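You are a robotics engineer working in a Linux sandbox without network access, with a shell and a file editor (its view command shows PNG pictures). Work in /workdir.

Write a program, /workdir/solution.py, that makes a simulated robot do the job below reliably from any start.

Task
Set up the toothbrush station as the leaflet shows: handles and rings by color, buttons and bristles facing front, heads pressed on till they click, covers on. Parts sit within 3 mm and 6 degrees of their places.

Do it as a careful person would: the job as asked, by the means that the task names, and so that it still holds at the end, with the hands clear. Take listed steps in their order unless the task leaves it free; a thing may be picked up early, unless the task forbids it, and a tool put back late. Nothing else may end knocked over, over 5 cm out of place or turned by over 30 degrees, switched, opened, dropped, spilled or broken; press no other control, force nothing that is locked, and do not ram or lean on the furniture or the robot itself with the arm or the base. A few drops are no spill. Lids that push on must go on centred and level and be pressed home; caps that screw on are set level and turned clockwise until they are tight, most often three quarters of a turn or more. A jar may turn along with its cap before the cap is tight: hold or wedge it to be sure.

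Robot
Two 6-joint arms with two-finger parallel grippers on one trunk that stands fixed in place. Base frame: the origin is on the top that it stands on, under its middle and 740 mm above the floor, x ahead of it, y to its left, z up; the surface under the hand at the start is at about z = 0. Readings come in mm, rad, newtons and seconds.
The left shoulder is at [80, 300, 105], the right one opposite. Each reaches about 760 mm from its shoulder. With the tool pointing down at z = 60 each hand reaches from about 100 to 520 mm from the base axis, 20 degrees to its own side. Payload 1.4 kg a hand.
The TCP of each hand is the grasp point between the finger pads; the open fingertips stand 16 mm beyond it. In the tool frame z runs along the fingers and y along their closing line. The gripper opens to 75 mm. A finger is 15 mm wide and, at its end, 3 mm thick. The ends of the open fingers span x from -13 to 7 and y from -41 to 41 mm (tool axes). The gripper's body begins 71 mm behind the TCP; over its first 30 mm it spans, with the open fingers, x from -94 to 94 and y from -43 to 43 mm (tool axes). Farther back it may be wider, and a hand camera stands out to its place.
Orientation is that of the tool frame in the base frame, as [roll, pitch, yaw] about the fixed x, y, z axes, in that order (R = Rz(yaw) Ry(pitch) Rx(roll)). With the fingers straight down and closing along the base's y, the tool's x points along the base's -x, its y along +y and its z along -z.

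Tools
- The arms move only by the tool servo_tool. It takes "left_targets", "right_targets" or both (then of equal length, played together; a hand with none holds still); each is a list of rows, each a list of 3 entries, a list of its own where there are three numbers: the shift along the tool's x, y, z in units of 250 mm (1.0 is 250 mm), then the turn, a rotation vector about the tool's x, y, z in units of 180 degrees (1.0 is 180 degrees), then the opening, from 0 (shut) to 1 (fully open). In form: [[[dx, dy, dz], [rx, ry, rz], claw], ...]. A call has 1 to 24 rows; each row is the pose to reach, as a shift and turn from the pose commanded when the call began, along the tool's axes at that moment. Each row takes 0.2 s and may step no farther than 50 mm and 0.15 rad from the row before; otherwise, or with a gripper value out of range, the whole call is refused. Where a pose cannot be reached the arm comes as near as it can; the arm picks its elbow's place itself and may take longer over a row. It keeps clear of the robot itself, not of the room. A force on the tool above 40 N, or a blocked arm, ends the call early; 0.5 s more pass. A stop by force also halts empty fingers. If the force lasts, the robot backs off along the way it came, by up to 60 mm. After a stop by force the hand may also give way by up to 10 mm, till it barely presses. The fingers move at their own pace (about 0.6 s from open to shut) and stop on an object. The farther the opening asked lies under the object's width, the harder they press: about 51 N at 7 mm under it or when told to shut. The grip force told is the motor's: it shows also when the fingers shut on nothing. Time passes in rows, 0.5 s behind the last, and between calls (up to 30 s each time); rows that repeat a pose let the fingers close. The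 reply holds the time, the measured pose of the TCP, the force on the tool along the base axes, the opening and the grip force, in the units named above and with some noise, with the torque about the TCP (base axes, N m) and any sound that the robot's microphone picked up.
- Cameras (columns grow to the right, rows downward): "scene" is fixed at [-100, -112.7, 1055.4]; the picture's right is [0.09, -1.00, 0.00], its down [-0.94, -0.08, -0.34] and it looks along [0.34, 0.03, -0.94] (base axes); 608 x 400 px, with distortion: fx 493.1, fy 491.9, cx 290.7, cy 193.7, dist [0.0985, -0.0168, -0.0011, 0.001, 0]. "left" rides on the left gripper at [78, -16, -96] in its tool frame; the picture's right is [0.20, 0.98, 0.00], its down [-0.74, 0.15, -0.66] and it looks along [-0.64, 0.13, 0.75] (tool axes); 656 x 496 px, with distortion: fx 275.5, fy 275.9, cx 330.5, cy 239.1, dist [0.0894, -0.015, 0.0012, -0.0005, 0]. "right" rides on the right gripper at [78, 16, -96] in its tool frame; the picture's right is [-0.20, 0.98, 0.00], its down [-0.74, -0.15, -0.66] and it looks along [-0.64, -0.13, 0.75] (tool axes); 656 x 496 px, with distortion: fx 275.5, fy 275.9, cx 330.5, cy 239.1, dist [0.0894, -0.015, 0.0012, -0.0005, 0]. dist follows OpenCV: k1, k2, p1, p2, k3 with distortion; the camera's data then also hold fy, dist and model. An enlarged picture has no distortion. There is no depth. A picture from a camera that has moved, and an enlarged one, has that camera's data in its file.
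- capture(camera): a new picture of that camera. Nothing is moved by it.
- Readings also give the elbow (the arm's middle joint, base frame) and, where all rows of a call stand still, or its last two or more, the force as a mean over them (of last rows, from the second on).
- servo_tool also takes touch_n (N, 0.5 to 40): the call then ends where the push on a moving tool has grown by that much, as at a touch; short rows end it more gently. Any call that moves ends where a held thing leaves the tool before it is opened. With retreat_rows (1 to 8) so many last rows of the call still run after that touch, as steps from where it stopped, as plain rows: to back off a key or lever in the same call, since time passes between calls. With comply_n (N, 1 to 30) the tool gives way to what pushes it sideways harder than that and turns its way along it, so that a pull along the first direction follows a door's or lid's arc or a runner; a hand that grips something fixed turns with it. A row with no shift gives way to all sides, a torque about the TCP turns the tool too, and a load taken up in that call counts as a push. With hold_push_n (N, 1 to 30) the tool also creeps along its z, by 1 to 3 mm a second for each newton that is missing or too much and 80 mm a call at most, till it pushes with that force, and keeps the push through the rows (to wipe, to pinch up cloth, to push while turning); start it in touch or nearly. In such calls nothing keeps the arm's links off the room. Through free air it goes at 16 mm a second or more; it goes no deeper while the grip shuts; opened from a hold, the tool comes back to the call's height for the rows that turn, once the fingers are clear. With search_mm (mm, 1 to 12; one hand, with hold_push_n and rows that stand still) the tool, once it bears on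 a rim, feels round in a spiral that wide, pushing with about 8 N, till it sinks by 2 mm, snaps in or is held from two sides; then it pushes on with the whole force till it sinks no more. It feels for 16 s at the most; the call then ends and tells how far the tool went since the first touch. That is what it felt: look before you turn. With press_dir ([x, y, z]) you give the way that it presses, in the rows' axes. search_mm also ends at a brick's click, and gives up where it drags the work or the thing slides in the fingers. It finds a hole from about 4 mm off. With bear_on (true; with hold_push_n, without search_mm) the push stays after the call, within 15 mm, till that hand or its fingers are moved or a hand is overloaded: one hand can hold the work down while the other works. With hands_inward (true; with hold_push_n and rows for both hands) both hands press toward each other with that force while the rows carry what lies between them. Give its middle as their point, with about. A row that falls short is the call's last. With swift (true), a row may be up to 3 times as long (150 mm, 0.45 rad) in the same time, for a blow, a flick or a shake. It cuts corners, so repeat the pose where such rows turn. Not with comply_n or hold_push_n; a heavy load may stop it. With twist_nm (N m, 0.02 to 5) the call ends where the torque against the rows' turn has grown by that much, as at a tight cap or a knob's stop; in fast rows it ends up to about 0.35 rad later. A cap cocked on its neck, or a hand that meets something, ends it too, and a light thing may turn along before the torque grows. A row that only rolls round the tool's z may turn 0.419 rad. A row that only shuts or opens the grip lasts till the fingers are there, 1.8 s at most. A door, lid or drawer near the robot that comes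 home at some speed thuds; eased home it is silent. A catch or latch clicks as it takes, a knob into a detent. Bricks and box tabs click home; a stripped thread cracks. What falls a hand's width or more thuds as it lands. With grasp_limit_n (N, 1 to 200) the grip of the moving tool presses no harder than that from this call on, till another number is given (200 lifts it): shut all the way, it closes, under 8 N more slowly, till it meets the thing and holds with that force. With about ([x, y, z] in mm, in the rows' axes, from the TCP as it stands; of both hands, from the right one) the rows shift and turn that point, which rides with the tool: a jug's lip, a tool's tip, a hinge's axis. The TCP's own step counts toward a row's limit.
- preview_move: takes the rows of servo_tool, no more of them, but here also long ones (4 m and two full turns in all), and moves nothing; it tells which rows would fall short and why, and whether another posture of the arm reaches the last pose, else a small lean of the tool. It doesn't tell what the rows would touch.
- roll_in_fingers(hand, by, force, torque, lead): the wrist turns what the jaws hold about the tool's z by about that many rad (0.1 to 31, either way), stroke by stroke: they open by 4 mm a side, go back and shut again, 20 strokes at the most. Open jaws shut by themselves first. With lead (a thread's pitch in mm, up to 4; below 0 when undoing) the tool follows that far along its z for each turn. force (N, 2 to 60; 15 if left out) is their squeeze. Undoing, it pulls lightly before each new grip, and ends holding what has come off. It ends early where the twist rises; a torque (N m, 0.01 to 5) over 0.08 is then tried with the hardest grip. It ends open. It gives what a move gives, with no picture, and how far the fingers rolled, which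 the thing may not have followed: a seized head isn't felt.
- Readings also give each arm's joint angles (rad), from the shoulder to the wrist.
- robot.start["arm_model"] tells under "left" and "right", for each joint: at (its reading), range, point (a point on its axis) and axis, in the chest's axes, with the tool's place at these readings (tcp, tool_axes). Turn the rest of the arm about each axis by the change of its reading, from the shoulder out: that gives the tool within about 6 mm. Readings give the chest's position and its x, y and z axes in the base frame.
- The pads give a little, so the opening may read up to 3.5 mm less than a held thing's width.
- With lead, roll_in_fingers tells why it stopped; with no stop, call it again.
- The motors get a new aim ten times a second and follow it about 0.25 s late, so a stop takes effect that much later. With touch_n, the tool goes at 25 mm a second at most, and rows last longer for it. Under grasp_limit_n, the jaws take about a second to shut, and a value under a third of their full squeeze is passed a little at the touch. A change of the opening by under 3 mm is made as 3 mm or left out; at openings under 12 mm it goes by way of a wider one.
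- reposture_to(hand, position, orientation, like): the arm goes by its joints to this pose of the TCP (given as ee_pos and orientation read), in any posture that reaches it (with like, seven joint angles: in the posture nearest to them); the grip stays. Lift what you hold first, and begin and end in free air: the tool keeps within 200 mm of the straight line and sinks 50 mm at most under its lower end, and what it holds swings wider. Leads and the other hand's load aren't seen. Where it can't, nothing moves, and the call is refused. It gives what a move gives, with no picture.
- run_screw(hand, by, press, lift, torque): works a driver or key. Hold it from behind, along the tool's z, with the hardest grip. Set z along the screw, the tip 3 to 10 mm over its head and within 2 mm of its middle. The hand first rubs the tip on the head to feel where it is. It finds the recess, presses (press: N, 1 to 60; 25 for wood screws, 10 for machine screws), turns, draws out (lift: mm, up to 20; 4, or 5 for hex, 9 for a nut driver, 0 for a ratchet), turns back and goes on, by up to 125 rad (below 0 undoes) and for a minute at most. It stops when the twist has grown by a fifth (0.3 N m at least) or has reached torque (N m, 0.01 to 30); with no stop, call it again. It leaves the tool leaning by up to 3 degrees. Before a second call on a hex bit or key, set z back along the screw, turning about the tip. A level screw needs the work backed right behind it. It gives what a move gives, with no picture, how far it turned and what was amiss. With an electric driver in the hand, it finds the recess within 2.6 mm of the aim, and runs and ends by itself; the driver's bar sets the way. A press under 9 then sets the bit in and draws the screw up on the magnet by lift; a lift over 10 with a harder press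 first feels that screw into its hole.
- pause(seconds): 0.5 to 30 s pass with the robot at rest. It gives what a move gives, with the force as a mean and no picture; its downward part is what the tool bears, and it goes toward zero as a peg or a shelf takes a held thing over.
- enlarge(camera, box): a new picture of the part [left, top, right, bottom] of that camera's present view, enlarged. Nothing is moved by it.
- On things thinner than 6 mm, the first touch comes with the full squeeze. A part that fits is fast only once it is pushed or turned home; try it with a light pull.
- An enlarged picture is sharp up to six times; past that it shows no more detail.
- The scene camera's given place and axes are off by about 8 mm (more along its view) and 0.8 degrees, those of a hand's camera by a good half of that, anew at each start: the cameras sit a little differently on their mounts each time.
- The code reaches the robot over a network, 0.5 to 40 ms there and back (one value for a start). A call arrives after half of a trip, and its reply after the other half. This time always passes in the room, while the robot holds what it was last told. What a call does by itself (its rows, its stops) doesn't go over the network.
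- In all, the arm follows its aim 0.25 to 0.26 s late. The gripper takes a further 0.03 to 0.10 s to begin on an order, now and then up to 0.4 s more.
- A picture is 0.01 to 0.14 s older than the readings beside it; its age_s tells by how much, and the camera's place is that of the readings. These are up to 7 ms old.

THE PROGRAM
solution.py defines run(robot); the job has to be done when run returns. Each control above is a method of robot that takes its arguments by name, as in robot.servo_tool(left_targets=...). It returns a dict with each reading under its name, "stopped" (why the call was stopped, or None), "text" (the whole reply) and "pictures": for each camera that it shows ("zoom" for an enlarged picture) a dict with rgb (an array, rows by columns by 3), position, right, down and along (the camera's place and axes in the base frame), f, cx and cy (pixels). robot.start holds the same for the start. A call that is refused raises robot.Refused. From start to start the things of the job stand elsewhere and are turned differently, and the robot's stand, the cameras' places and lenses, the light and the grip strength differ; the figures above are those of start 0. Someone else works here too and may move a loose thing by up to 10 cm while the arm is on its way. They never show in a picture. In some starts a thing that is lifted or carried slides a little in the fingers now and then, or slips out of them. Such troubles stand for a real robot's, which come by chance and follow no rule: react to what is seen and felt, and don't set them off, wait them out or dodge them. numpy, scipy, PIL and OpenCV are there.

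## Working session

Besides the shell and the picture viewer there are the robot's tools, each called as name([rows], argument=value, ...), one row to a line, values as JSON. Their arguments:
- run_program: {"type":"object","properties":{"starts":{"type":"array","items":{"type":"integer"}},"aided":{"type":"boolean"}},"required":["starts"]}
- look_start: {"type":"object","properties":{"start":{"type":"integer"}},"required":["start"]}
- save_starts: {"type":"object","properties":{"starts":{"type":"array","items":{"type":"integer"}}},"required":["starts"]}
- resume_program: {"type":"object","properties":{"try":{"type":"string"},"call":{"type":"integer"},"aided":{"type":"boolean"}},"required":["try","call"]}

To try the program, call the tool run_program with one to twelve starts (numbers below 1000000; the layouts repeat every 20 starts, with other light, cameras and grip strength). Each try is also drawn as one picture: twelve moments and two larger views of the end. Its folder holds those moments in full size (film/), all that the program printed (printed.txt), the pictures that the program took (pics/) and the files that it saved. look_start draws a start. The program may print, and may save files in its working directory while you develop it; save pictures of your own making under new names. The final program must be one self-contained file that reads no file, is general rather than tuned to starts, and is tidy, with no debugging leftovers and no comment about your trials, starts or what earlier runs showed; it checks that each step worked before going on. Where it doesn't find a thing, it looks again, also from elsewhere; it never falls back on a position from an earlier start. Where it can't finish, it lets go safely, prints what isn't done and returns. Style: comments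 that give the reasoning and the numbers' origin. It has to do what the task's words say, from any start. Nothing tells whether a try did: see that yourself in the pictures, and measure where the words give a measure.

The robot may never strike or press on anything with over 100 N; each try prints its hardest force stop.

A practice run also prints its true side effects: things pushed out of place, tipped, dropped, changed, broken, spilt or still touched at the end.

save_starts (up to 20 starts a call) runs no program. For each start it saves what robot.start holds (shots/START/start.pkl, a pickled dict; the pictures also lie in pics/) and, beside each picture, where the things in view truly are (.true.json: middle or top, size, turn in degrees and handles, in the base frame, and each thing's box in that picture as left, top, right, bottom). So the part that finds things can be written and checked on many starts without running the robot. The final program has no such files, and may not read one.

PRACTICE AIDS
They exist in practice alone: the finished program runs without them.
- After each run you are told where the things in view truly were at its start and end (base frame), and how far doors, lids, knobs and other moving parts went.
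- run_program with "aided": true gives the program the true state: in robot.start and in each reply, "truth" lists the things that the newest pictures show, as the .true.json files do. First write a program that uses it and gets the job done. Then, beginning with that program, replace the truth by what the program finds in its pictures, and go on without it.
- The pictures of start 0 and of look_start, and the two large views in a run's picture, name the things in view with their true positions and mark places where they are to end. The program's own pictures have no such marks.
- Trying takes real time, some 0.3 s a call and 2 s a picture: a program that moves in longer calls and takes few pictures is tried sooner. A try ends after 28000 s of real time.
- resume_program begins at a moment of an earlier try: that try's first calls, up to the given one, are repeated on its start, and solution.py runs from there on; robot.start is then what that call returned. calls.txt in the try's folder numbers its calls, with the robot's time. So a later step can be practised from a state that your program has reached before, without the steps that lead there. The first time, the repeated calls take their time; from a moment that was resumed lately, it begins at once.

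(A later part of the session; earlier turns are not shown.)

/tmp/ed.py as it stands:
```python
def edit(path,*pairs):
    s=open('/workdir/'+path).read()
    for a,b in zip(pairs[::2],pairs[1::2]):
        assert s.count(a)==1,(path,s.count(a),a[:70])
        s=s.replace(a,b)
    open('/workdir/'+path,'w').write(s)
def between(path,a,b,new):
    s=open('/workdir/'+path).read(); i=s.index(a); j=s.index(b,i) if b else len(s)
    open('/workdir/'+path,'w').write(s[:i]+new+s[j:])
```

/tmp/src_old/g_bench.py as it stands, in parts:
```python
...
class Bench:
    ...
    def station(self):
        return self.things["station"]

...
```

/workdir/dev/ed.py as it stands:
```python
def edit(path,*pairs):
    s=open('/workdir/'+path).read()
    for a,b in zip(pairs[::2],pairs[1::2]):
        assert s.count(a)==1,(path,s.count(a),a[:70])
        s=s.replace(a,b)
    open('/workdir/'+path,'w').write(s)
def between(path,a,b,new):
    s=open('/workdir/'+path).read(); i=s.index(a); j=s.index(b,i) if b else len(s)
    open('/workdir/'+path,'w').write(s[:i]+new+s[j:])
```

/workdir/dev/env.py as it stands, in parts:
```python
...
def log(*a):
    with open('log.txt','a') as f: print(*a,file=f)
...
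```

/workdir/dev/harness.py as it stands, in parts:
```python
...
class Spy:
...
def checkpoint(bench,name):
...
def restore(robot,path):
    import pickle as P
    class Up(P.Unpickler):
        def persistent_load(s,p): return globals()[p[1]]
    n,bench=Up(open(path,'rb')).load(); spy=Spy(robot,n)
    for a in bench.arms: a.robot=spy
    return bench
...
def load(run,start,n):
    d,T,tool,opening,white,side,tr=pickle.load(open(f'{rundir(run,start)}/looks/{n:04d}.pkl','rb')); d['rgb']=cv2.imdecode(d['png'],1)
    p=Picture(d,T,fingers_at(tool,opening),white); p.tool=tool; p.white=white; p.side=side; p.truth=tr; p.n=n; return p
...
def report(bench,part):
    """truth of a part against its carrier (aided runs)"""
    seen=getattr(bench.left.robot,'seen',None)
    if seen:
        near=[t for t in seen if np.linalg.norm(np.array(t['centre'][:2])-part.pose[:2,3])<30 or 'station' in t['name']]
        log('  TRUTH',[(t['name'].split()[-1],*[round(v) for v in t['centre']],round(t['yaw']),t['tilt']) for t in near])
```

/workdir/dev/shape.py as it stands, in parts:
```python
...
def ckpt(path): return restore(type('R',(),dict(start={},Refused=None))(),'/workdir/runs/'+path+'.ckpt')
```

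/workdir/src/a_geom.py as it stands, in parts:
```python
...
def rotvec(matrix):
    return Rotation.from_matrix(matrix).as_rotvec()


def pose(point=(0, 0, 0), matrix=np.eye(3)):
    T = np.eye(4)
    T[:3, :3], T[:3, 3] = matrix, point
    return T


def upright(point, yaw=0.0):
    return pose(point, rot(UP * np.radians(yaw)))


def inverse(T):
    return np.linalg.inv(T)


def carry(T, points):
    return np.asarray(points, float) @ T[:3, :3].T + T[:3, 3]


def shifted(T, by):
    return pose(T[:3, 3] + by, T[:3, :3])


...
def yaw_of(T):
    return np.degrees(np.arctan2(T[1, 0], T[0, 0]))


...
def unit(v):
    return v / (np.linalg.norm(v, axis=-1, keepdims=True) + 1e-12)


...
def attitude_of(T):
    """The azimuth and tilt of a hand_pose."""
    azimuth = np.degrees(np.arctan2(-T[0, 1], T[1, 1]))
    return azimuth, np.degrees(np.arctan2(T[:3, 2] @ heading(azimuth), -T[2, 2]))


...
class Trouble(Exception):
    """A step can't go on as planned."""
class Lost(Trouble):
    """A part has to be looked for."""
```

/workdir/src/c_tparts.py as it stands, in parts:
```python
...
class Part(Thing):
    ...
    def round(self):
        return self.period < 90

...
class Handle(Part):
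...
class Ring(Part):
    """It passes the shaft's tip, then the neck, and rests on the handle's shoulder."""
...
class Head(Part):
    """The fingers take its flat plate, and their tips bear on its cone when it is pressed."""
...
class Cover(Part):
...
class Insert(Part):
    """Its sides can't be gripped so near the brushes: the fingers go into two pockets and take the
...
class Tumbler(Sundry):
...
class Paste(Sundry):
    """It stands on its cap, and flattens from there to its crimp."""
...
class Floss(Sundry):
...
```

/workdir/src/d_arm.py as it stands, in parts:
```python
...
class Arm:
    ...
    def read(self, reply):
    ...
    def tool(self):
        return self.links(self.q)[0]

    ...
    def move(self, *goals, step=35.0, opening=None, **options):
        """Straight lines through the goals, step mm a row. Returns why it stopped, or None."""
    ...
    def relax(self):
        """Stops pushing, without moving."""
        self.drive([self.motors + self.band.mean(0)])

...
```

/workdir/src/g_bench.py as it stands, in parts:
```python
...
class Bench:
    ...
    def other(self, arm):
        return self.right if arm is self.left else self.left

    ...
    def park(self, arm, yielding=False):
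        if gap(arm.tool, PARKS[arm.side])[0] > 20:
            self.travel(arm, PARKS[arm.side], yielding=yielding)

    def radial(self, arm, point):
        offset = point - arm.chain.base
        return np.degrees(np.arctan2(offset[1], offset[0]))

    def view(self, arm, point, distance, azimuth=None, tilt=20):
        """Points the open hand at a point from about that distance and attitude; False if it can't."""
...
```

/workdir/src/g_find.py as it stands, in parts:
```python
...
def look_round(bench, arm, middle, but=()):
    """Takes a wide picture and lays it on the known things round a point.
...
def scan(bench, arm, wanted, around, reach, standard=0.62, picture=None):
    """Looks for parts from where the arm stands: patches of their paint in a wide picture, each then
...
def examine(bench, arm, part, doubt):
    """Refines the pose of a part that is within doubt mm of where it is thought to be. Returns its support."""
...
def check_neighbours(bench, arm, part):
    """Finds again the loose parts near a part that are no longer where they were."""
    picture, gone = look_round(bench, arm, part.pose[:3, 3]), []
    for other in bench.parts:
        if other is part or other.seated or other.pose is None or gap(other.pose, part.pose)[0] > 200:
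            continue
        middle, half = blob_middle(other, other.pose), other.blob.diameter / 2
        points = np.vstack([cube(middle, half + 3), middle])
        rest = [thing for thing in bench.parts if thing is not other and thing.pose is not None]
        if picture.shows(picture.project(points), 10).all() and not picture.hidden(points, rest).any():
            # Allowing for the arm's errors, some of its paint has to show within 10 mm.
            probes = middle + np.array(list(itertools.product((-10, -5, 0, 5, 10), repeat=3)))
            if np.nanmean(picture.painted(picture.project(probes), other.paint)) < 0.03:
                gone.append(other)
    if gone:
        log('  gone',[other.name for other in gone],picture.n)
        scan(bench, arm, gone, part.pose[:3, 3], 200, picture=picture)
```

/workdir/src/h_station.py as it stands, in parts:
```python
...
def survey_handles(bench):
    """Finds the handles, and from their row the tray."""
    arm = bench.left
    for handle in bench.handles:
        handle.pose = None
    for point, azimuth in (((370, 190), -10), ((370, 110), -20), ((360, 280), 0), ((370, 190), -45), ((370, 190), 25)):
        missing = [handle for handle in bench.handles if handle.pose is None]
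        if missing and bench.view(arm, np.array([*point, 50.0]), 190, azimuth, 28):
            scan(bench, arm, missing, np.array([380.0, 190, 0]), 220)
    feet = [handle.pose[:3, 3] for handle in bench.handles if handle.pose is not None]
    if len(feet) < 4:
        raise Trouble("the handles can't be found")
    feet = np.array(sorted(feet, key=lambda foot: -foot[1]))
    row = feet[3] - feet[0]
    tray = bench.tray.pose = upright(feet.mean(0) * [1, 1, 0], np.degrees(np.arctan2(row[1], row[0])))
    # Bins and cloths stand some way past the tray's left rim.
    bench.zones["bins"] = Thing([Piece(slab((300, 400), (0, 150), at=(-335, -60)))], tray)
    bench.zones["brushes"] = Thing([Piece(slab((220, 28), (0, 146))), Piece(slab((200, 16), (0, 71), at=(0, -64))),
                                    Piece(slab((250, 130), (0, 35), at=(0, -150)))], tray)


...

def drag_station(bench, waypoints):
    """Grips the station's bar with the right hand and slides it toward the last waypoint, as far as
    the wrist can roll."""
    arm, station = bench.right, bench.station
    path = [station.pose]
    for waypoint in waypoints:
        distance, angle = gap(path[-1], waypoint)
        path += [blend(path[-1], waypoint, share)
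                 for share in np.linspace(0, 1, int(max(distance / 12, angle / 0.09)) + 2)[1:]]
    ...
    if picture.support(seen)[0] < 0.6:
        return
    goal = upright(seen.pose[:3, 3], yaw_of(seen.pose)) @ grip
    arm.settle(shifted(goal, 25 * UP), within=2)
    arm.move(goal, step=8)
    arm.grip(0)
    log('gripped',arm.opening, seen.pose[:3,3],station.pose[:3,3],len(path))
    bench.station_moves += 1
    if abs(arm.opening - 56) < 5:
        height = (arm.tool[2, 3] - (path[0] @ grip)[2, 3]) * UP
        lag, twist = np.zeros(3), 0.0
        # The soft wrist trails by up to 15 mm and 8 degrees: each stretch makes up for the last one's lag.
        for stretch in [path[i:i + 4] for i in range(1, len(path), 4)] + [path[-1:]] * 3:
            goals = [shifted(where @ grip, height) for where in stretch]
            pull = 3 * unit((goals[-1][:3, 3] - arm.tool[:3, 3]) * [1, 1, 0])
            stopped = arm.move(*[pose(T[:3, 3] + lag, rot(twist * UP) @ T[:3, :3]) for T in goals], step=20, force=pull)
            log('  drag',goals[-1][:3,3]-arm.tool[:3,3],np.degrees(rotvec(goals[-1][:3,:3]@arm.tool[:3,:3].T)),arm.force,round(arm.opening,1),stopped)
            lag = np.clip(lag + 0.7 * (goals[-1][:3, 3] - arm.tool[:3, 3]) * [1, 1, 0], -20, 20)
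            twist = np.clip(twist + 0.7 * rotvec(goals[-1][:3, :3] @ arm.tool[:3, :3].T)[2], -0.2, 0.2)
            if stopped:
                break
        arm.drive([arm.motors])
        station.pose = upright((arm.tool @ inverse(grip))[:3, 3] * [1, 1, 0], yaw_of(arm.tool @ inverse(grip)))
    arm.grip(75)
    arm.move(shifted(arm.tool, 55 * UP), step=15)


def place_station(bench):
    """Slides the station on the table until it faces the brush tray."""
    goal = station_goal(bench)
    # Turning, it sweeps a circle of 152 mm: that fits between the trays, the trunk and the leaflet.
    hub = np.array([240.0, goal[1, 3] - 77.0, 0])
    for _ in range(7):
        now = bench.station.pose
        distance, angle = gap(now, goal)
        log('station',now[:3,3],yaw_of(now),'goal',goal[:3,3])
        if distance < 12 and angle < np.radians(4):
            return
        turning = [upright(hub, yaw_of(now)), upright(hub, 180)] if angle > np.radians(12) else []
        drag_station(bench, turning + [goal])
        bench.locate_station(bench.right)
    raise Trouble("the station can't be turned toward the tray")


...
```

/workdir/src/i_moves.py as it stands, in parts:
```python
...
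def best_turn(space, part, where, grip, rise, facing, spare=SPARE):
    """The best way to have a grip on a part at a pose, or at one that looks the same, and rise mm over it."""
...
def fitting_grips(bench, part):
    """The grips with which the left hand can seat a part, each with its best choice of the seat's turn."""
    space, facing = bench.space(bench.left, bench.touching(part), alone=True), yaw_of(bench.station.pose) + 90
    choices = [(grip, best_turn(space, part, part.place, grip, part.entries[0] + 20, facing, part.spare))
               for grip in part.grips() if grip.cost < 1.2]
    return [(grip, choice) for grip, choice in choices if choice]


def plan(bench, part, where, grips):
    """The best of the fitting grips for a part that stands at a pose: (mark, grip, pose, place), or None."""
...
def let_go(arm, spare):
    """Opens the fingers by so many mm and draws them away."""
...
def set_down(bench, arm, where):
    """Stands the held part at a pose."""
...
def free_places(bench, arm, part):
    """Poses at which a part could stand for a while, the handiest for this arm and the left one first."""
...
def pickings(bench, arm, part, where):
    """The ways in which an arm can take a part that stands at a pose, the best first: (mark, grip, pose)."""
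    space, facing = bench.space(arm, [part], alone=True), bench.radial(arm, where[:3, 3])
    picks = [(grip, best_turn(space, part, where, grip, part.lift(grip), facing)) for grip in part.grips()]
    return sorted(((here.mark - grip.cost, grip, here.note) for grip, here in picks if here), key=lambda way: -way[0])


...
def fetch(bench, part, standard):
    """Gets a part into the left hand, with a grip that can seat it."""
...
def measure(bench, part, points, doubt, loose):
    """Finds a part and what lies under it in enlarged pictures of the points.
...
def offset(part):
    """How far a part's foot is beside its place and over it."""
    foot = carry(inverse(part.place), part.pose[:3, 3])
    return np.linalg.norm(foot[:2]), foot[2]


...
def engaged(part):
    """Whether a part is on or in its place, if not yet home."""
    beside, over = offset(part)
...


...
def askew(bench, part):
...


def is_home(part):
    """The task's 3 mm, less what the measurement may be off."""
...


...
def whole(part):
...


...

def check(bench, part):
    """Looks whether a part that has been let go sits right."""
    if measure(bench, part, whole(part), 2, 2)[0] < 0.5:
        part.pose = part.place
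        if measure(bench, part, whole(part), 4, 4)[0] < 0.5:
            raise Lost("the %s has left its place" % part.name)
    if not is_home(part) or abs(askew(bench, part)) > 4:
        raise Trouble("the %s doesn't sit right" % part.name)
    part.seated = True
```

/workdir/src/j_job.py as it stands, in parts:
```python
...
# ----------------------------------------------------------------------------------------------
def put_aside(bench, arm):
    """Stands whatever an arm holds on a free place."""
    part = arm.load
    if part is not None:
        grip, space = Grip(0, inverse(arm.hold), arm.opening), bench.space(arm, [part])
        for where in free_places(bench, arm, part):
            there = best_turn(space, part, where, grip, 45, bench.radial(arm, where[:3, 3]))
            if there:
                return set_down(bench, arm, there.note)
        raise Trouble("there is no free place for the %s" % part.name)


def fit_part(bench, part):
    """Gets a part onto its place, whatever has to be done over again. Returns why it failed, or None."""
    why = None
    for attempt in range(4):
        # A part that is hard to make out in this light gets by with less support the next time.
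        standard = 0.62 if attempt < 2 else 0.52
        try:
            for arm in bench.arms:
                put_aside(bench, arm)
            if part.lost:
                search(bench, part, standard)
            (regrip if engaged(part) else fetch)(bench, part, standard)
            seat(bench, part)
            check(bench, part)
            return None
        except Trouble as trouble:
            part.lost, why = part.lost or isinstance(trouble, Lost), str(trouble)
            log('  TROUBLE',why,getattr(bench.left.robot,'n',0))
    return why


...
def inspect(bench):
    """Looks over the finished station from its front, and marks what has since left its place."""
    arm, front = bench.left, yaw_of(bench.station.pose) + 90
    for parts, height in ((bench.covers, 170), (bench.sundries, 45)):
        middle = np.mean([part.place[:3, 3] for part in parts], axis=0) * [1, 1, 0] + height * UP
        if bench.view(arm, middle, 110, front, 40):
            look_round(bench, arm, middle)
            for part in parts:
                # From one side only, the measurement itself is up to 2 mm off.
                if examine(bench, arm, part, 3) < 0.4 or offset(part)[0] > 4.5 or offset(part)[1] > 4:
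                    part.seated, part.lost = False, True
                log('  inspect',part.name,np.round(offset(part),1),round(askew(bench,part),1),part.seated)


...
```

```bash
cd /workdir; cat > /tmp/e1.py <<'EOF'
exec(open('/workdir/dev/ed.py').read())
edit('src/h_station.py',"        handle.pose = None\n","        handle.pose, handle.lost = None, True\n")
edit('src/g_find.py',"""        scan(bench, arm, gone, part.pose[:3, 3], 200, picture=picture)
""","""        for other in scan(bench, arm, gone, part.pose[:3, 3], 200, picture=picture):
            other.lost = True
""")
between('src/i_moves.py',"def check(bench, part):",None,'''def shows_on_place(bench, part):
    """Measures a part that has been let go on its place: from where the left hand is, and if need be
    from the sides. False if it isn't there."""
    if measure(bench, part, whole(part), 2, 2)[0] > 0.5:
        return True
    arm, middle = bench.left, carry(part.place, part.height / 2 * UP)
    for turn in (0, -30, 30):
        part.pose = part.place
        if turn and bench.view(arm, middle, 60, yaw_of(bench.station.pose) + 90 + turn, 40):
            look_round(bench, arm, middle)
        if measure(bench, part, whole(part), 4, 4)[0] > 0.5:
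            return True
    return False


def check(bench, part):
    """Looks whether a part that has been let go sits right."""
    if not shows_on_place(bench, part):
        raise Lost("the %s has left its place" % part.name)
    if not is_home(part) or abs(askew(bench, part)) > 4:
        raise Trouble("the %s doesn't sit right" % part.name)
    part.seated = True
''')
between('src/j_job.py',"def put_aside","def fit_part",'''def put_aside(bench, arm):
    """Leaves whatever an arm holds on its place if it is that far, else on a free one."""
    part = arm.load
    if part is None:
        return
    if engaged(part):
        return let_go(arm, part.spare)
    grip, space = Grip(0, inverse(arm.hold), arm.opening), bench.space(arm, [part])
    for where in free_places(bench, arm, part):
        there = best_turn(space, part, where, grip, 45, bench.radial(arm, where[:3, 3]))
        if there:
            return set_down(bench, arm, there.note)
    raise Trouble("there is no free place for the %s" % part.name)


''')
edit('src/j_job.py',"""                # From one side only, the measurement itself is up to 2 mm off.
                if examine(bench, arm, part, 3) < 0.4 or offset(part)[0] > 4.5 or offset(part)[1] > 4:
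                    part.seated, part.lost = False, True
""","""                part.lost = not shows_on_place(bench, part)
                # From one side only, the measurement itself is up to 2 mm off.
                part.seated = not part.lost and max(offset(part)) < 4.5
""","        except Trouble as trouble:\n            print(\"Couldn't","        except (Trouble, arm.robot.Refused) as trouble:\n            print(\"Couldn't",
"""    arm, front = bench.left, yaw_of(bench.station.pose) + 90
""","""    arm, front = bench.left, yaw_of(bench.station.pose) + 90
    bench.park(bench.right)
""")
between('src/h_station.py',"    if abs(arm.opening - 56) < 5:","def place_station",'''    try:
        if abs(arm.opening - 56) < 5:
            pull_along(arm, [shifted(where @ grip, (arm.tool[2, 3] - (path[0] @ grip)[2, 3]) * UP) for where in path])
            station.pose = upright((arm.tool @ inverse(grip))[:3, 3] * [1, 1, 0], yaw_of(arm.tool @ inverse(grip)))
    finally:
        arm.relax()
        arm.grip(75)
        arm.move(shifted(arm.tool, 55 * UP), step=15)


''')
edit('src/h_station.py',"def drag_station(",'''def pull_along(arm, path):
    """Takes the hand through a level path against the friction of what it drags."""
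    lag, twist = np.zeros(3), 0.0
    # The soft wrist trails by up to 15 mm and 8 degrees: each stretch makes up for the last one's lag.
    for goals in [path[i:i + 4] for i in range(1, len(path), 4)] + [path[-1:]] * 3:
        pull = 3 * unit((goals[-1][:3, 3] - arm.tool[:3, 3]) * [1, 1, 0])
        if arm.move(*[pose(T[:3, 3] + lag, rot(twist * UP) @ T[:3, :3]) for T in goals], step=20, force=pull):
            return
        log('  drag',goals[-1][:3,3]-arm.tool[:3,3],np.degrees(rotvec(goals[-1][:3,:3]@arm.tool[:3,:3].T)),arm.force,round(arm.opening,1))
        lag = np.clip(lag + 0.7 * (goals[-1][:3, 3] - arm.tool[:3, 3]) * [1, 1, 0], -20, 20)
        twist = np.clip(twist + 0.7 * rotvec(goals[-1][:3, :3] @ arm.tool[:3, :3].T)[2], -0.2, 0.2)


def drag_station(''')
EOF
python3 /tmp/e1.py
cat > dev/job.py <<'EOF'
def report(bench,part):
    """truth of a part against its carrier (aided runs)"""
    seen=getattr(bench.left.robot,'seen',None)
    if seen:
        near=[t for t in seen if np.linalg.norm(np.array(t['centre'][:2])-part.pose[:2,3])<30 or 'station' in t['name']]
        log('  TRUTH',[(t['name'].split()[-1],*[round(v) for v in t['centre']],round(t['yaw']),t['tilt']) for t in near])
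_fit_part,_set_up,_run,_inspect=fit_part,set_up,run,inspect
def fit_part(bench,part):
    log('PART',part.name); why=_fit_part(bench,part); log('DONE' if why is None else 'FAILED',part.name,why)
    if part.pose is not None: report(bench,part)
    checkpoint(bench,'p%d'%bench.parts.index(part)+('' if why is None else 'f'))
    return why
def set_up(bench):
    if bench.station.pose is None: _set_up(bench); checkpoint(bench,'setup')
def inspect(bench):
    log('PART inspect'); _inspect(bench); checkpoint(bench,'inspect')
def full(robot,path=None):
    """the real run(), from the start or from a checkpoint"""
    global Bench
    if path:
        bench=restore(robot,path); refresh(bench); spy=bench.left.robot; cls=Bench
        def again(robot):
            global Bench
            Bench=cls; return bench
        Bench=again
    else: spy=Spy(robot)
    _run(spy); log('END',spy.n,spy.last.get('clock'))
def refresh(bench):
    """take over the present class constants and shapes"""
    fresh=[Handle(c,bench.station) for c in COLOURS]; ins=Insert(bench.station)
    fresh=fresh+[Ring(h) for h in fresh]+[Head(h) for h in fresh]+[Cover(Head(h)) for h in fresh]+[ins,Tumbler(ins),Paste(ins),Floss(ins)]
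    for old,new in zip(bench.parts,fresh):
        if not hasattr(old,'lost'): old.lost=old.pose is None
        for k,v in vars(new).items():
            if k not in ('pose','carrier','seat','seated','lost'): setattr(old,k,v)
    bench.tray.pieces=TRAY; bench.station.pieces=STATION
    for t in (bench.tray,bench.station): t.height=36
    for a in bench.arms:
        if not hasattr(a,'shunned'): a.shunned=[]; a.correction=np.eye(4)
    bench.steps=[bench.handles,bench.rings,bench.heads,bench.covers]+[[p] for p in bench.sundries]
EOF
cat > solution.py <<'EOF'
exec(open('/workdir/dev/env.py').read())
@guarded
def run(robot): full(robot)
EOF
cat dev/shape.py | tail -12
cat > /tmp/t1.py <<'EOF'
exec(open('/workdir/dev/env.py').read())
os.chdir('/tmp')
for name,idx in (('028_start1/p14',15),('028_start7/p14',15),('028_start13/p13',14),('028_start13/p13',16),('028_start11/setup',0)):
    b=ckpt(name); refresh(b); part=b.parts[idx]
    if idx==16:
        for p in b.covers: p.pose=p.place; p.seated=True
    t=time.time(); grips=fitting_grips(b,part); ch=plan(b,part,part.pose,grips)
    print(name,part.name,part.pose[:3,3],round(yaw_of(part.pose)),len(grips),ch and (round(ch[0],2),attitude_of(ch[1].pose)),[len(pickings(b,a,part,part.pose)) for a in b.arms],round(time.time()-t,1))
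EOF
python3 /tmp/t1.py
```

```text
            for k,pic in enumerate(g['pics']): pic.pose=mv(pic.pose,x[o+6+6*k:o+12+6*k],g['piv'])
    sd=np.sqrt(np.diag(np.linalg.pinv(r.jac.T@r.jac)))[:len(p)]
    print('  '.join(f'{k}={v:.2f}±{s:.2f}' for k,v,s in zip(names,p,sd)))
    P=dict(zip(names,p))
    for g in groups: g['thing']=Thing(make(P,*g.get('args',())),g['pose'])
    return P
def maker(f):
    def make(P,*a,corners=False):
        L=f(type('P',(),P),*a)
        return [np.asarray(l[0],float) for l in L] if corners else [Piece(*l) for l in L]
    return make
def ckpt(path): return restore(type('R',(),dict(start={},Refused=None))(),'/workdir/runs/'+path+'.ckpt')
028_start1/p14 cover of the orange brush [227.21 283.09   3.85] 11 6 None [9, 0] 0.6
028_start7/p14 cover of the orange brush [209.24 305.18   3.72] -79 7 None [1, 0] 0.5
028_start13/p13 cover of the green brush [179.56 258.59   4.73] -93 6 None [10, 3] 0.5Traceback (most recent call last):
  File "/tmp/t1.py", line 7, in <module>
    t=time.time(); grips=fitting_grips(b,part); ch=plan(b,part,part.pose,grips)
                                                   ~~~~^^^^^^^^^^^^^^^^^^^^^^^^
  File "/workdir/src/i_moves.py", line 34, in plan
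    space, facing = bench.space(bench.left, [part], alone=True), bench.radial(bench.left, where[:3, 3])
                                                                                          ~~~~~^^^^^^^
TypeError: 'NoneType' object is not subscriptable
```

```bash
cd /workdir; cat > /tmp/t1.py <<'EOF'
exec(open('/workdir/dev/env.py').read())
os.chdir('/tmp')
log=print
def take(bench,arm,part,grip,standard): print('   take',arm.side,part.pose[:3,3])
def set_down(bench,arm,where): P.pose=where
Bench.park=lambda *a,**k:None
for name,idx,at in (('028_start1/p14',15,None),('028_start7/p14',15,None),('028_start13/p13',14,None),('028_start13/p13',16,(235,-330,4,90)),('028_start11/p3',5,(387,-42,0,0))):
    b=ckpt(name); refresh(b); P=part=b.parts[idx]
    if idx==16:
        for p in b.covers: p.pose=p.place; p.seated=True
        b.zones.pop('sundries',None)
        print([(p.name,p.pose is not None and p.pose[:3,3]) for p in b.sundries], b.station.pose[:3,3])
        import json
        print([(t['name'],t['centre'],t['yaw']) for t in json.load(open(glob.glob('/workdir/shots/13/pics/*scene*.true.json')[0])) if 'insert' in t['name']] if 1 else 0)
    if at: part.pose=upright(at[:3],at[3]); part.lost=False
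    t=time.time()
    try: fetch(b,part,.6)
    except Trouble as e: print('TROUBLE',e)
    print(name,part.name,round(time.time()-t,1))
EOF
python3 /tmp/t1.py 2>&1 | cut -c1-220
```

```text
  restage left cover of the orange brush 4.4 (np.float64(180.0), np.float64(6.000000000000001)) [325.   243.03   4.  ] -120.00000000000001
   take left [227.21 283.09   3.85]
  plan 3.85 (np.float64(90.0), np.float64(34.00000000000001)) (np.float64(-92.5876137800424), np.float64(33.21537921911632))
   take left [325.   243.03   4.  ]
028_start1/p14 cover of the orange brush 1.2
  restage left cover of the orange brush 3.0 (np.float64(180.0), np.float64(-14.0)) [303.  145.5   4. ] 59.99999999999999
   take left [209.24 305.18   3.72]
  plan 3.75 (np.float64(90.0), np.float64(34.00000000000001)) (np.float64(-91.50282120302224), np.float64(33.37994137114211))
   take left [303.  145.5   4. ]
028_start7/p14 cover of the orange brush 1.0
  restage left cover of the green brush 2.9 (np.float64(90.0), np.float64(-10.0)) [325.   339.18   4.  ] -60.00000000000002
   take left [179.56 258.59   4.73]
  plan 3.44 (np.float64(90.0), np.float64(34.00000000000001)) (np.float64(-92.02397386648389), np.float64(33.47247444346269))
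   take left [325.   339.18   4.  ]
028_start13/p13 cover of the green brush 1.3
[('drip insert', False), ('tumbler', array([ 284.15, -420.32,    3.64])), ('toothpaste', False), ('floss', array([ 276.68, -351.91,    1.73]))] [230.72  70.45  -1.79]
Traceback (most recent call last):
  File "/tmp/t1.py", line 14, in <module>
    print([(t['name'],t['centre'],t['yaw']) for t in json.load(open(glob.glob('/workdir/shots/13/pics/*scene*.true.json')[0])) if 'insert' in t['name']] if 1 else 0)
                                                                                                                                              ~^^^^^^^^
TypeError: string indices must be integers, not 'str'
```

```bash
cd /workdir; python3 - <<'EOF'
import json,glob
d=json.load(open(glob.glob('/workdir/shots/13/pics/*scene*.true.json')[0]))
print(type(d), list(d)[:5])
L=d if isinstance(d,list) else next(v for v in d.values() if isinstance(v,list))
print([(t['name'],t['centre'],t['yaw']) for t in L if any(k in t['name'] for k in('insert','paste','sundr'))])
EOF
```

```text
<class 'dict'> ['time_s', 'things']
[('drip insert', [183.0, -363.0, 12.0], -83.0)]
```

```bash
cd /workdir; sed -i 's/(235,-330,4,90)/(183,-363,4,-83)/; /import json/d; /true.json/d' /tmp/t1.py; sed -i "s/for name,idx,at in (('028_start1\/p14',15,None),('028_start7\/p14',15,None),('028_start13\/p13',14,None),/for name,idx,at in (/" /tmp/t1.py; python3 /tmp/t1.py 2>&1 | cut -c1-220
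```

```text
[('drip insert', False), ('tumbler', array([ 284.15, -420.32,    3.64])), ('toothpaste', False), ('floss', array([ 276.68, -351.91,    1.73]))] [230.72  70.45  -1.79]
  restage right drip insert -0.5 (np.float64(-0.0), np.float64(14.0)) [259.   -78.82   0.  ] 0.0
   take right [ 183. -363.    4.]
  restage left drip insert 4.2 (np.float64(-0.0), np.float64(34.00000000000001)) [457.   141.18   0.  ] -90.00000000000001
   take left [259.   -78.82   0.  ]
  plan 3.5 (np.float64(90.0), np.float64(34.00000000000001)) (np.float64(-91.54762451523001), np.float64(33.54522622532568))
   take left [457.   141.18   0.  ]
028_start13/p13 drip insert 17.2
  restage left pink ring 4.3 (np.float64(90.0), np.float64(10.0)) [237.   125.19   4.  ] -120.00000000000001
   take left [387. -42.   0.]
  plan 3.6 (np.float64(90.0), np.float64(29.999999999999996)) (np.float64(-92.95242075903447), np.float64(30.484119648543007))
   take left [237.   125.19   4.  ]
028_start11/p3 pink ring 8.2
```

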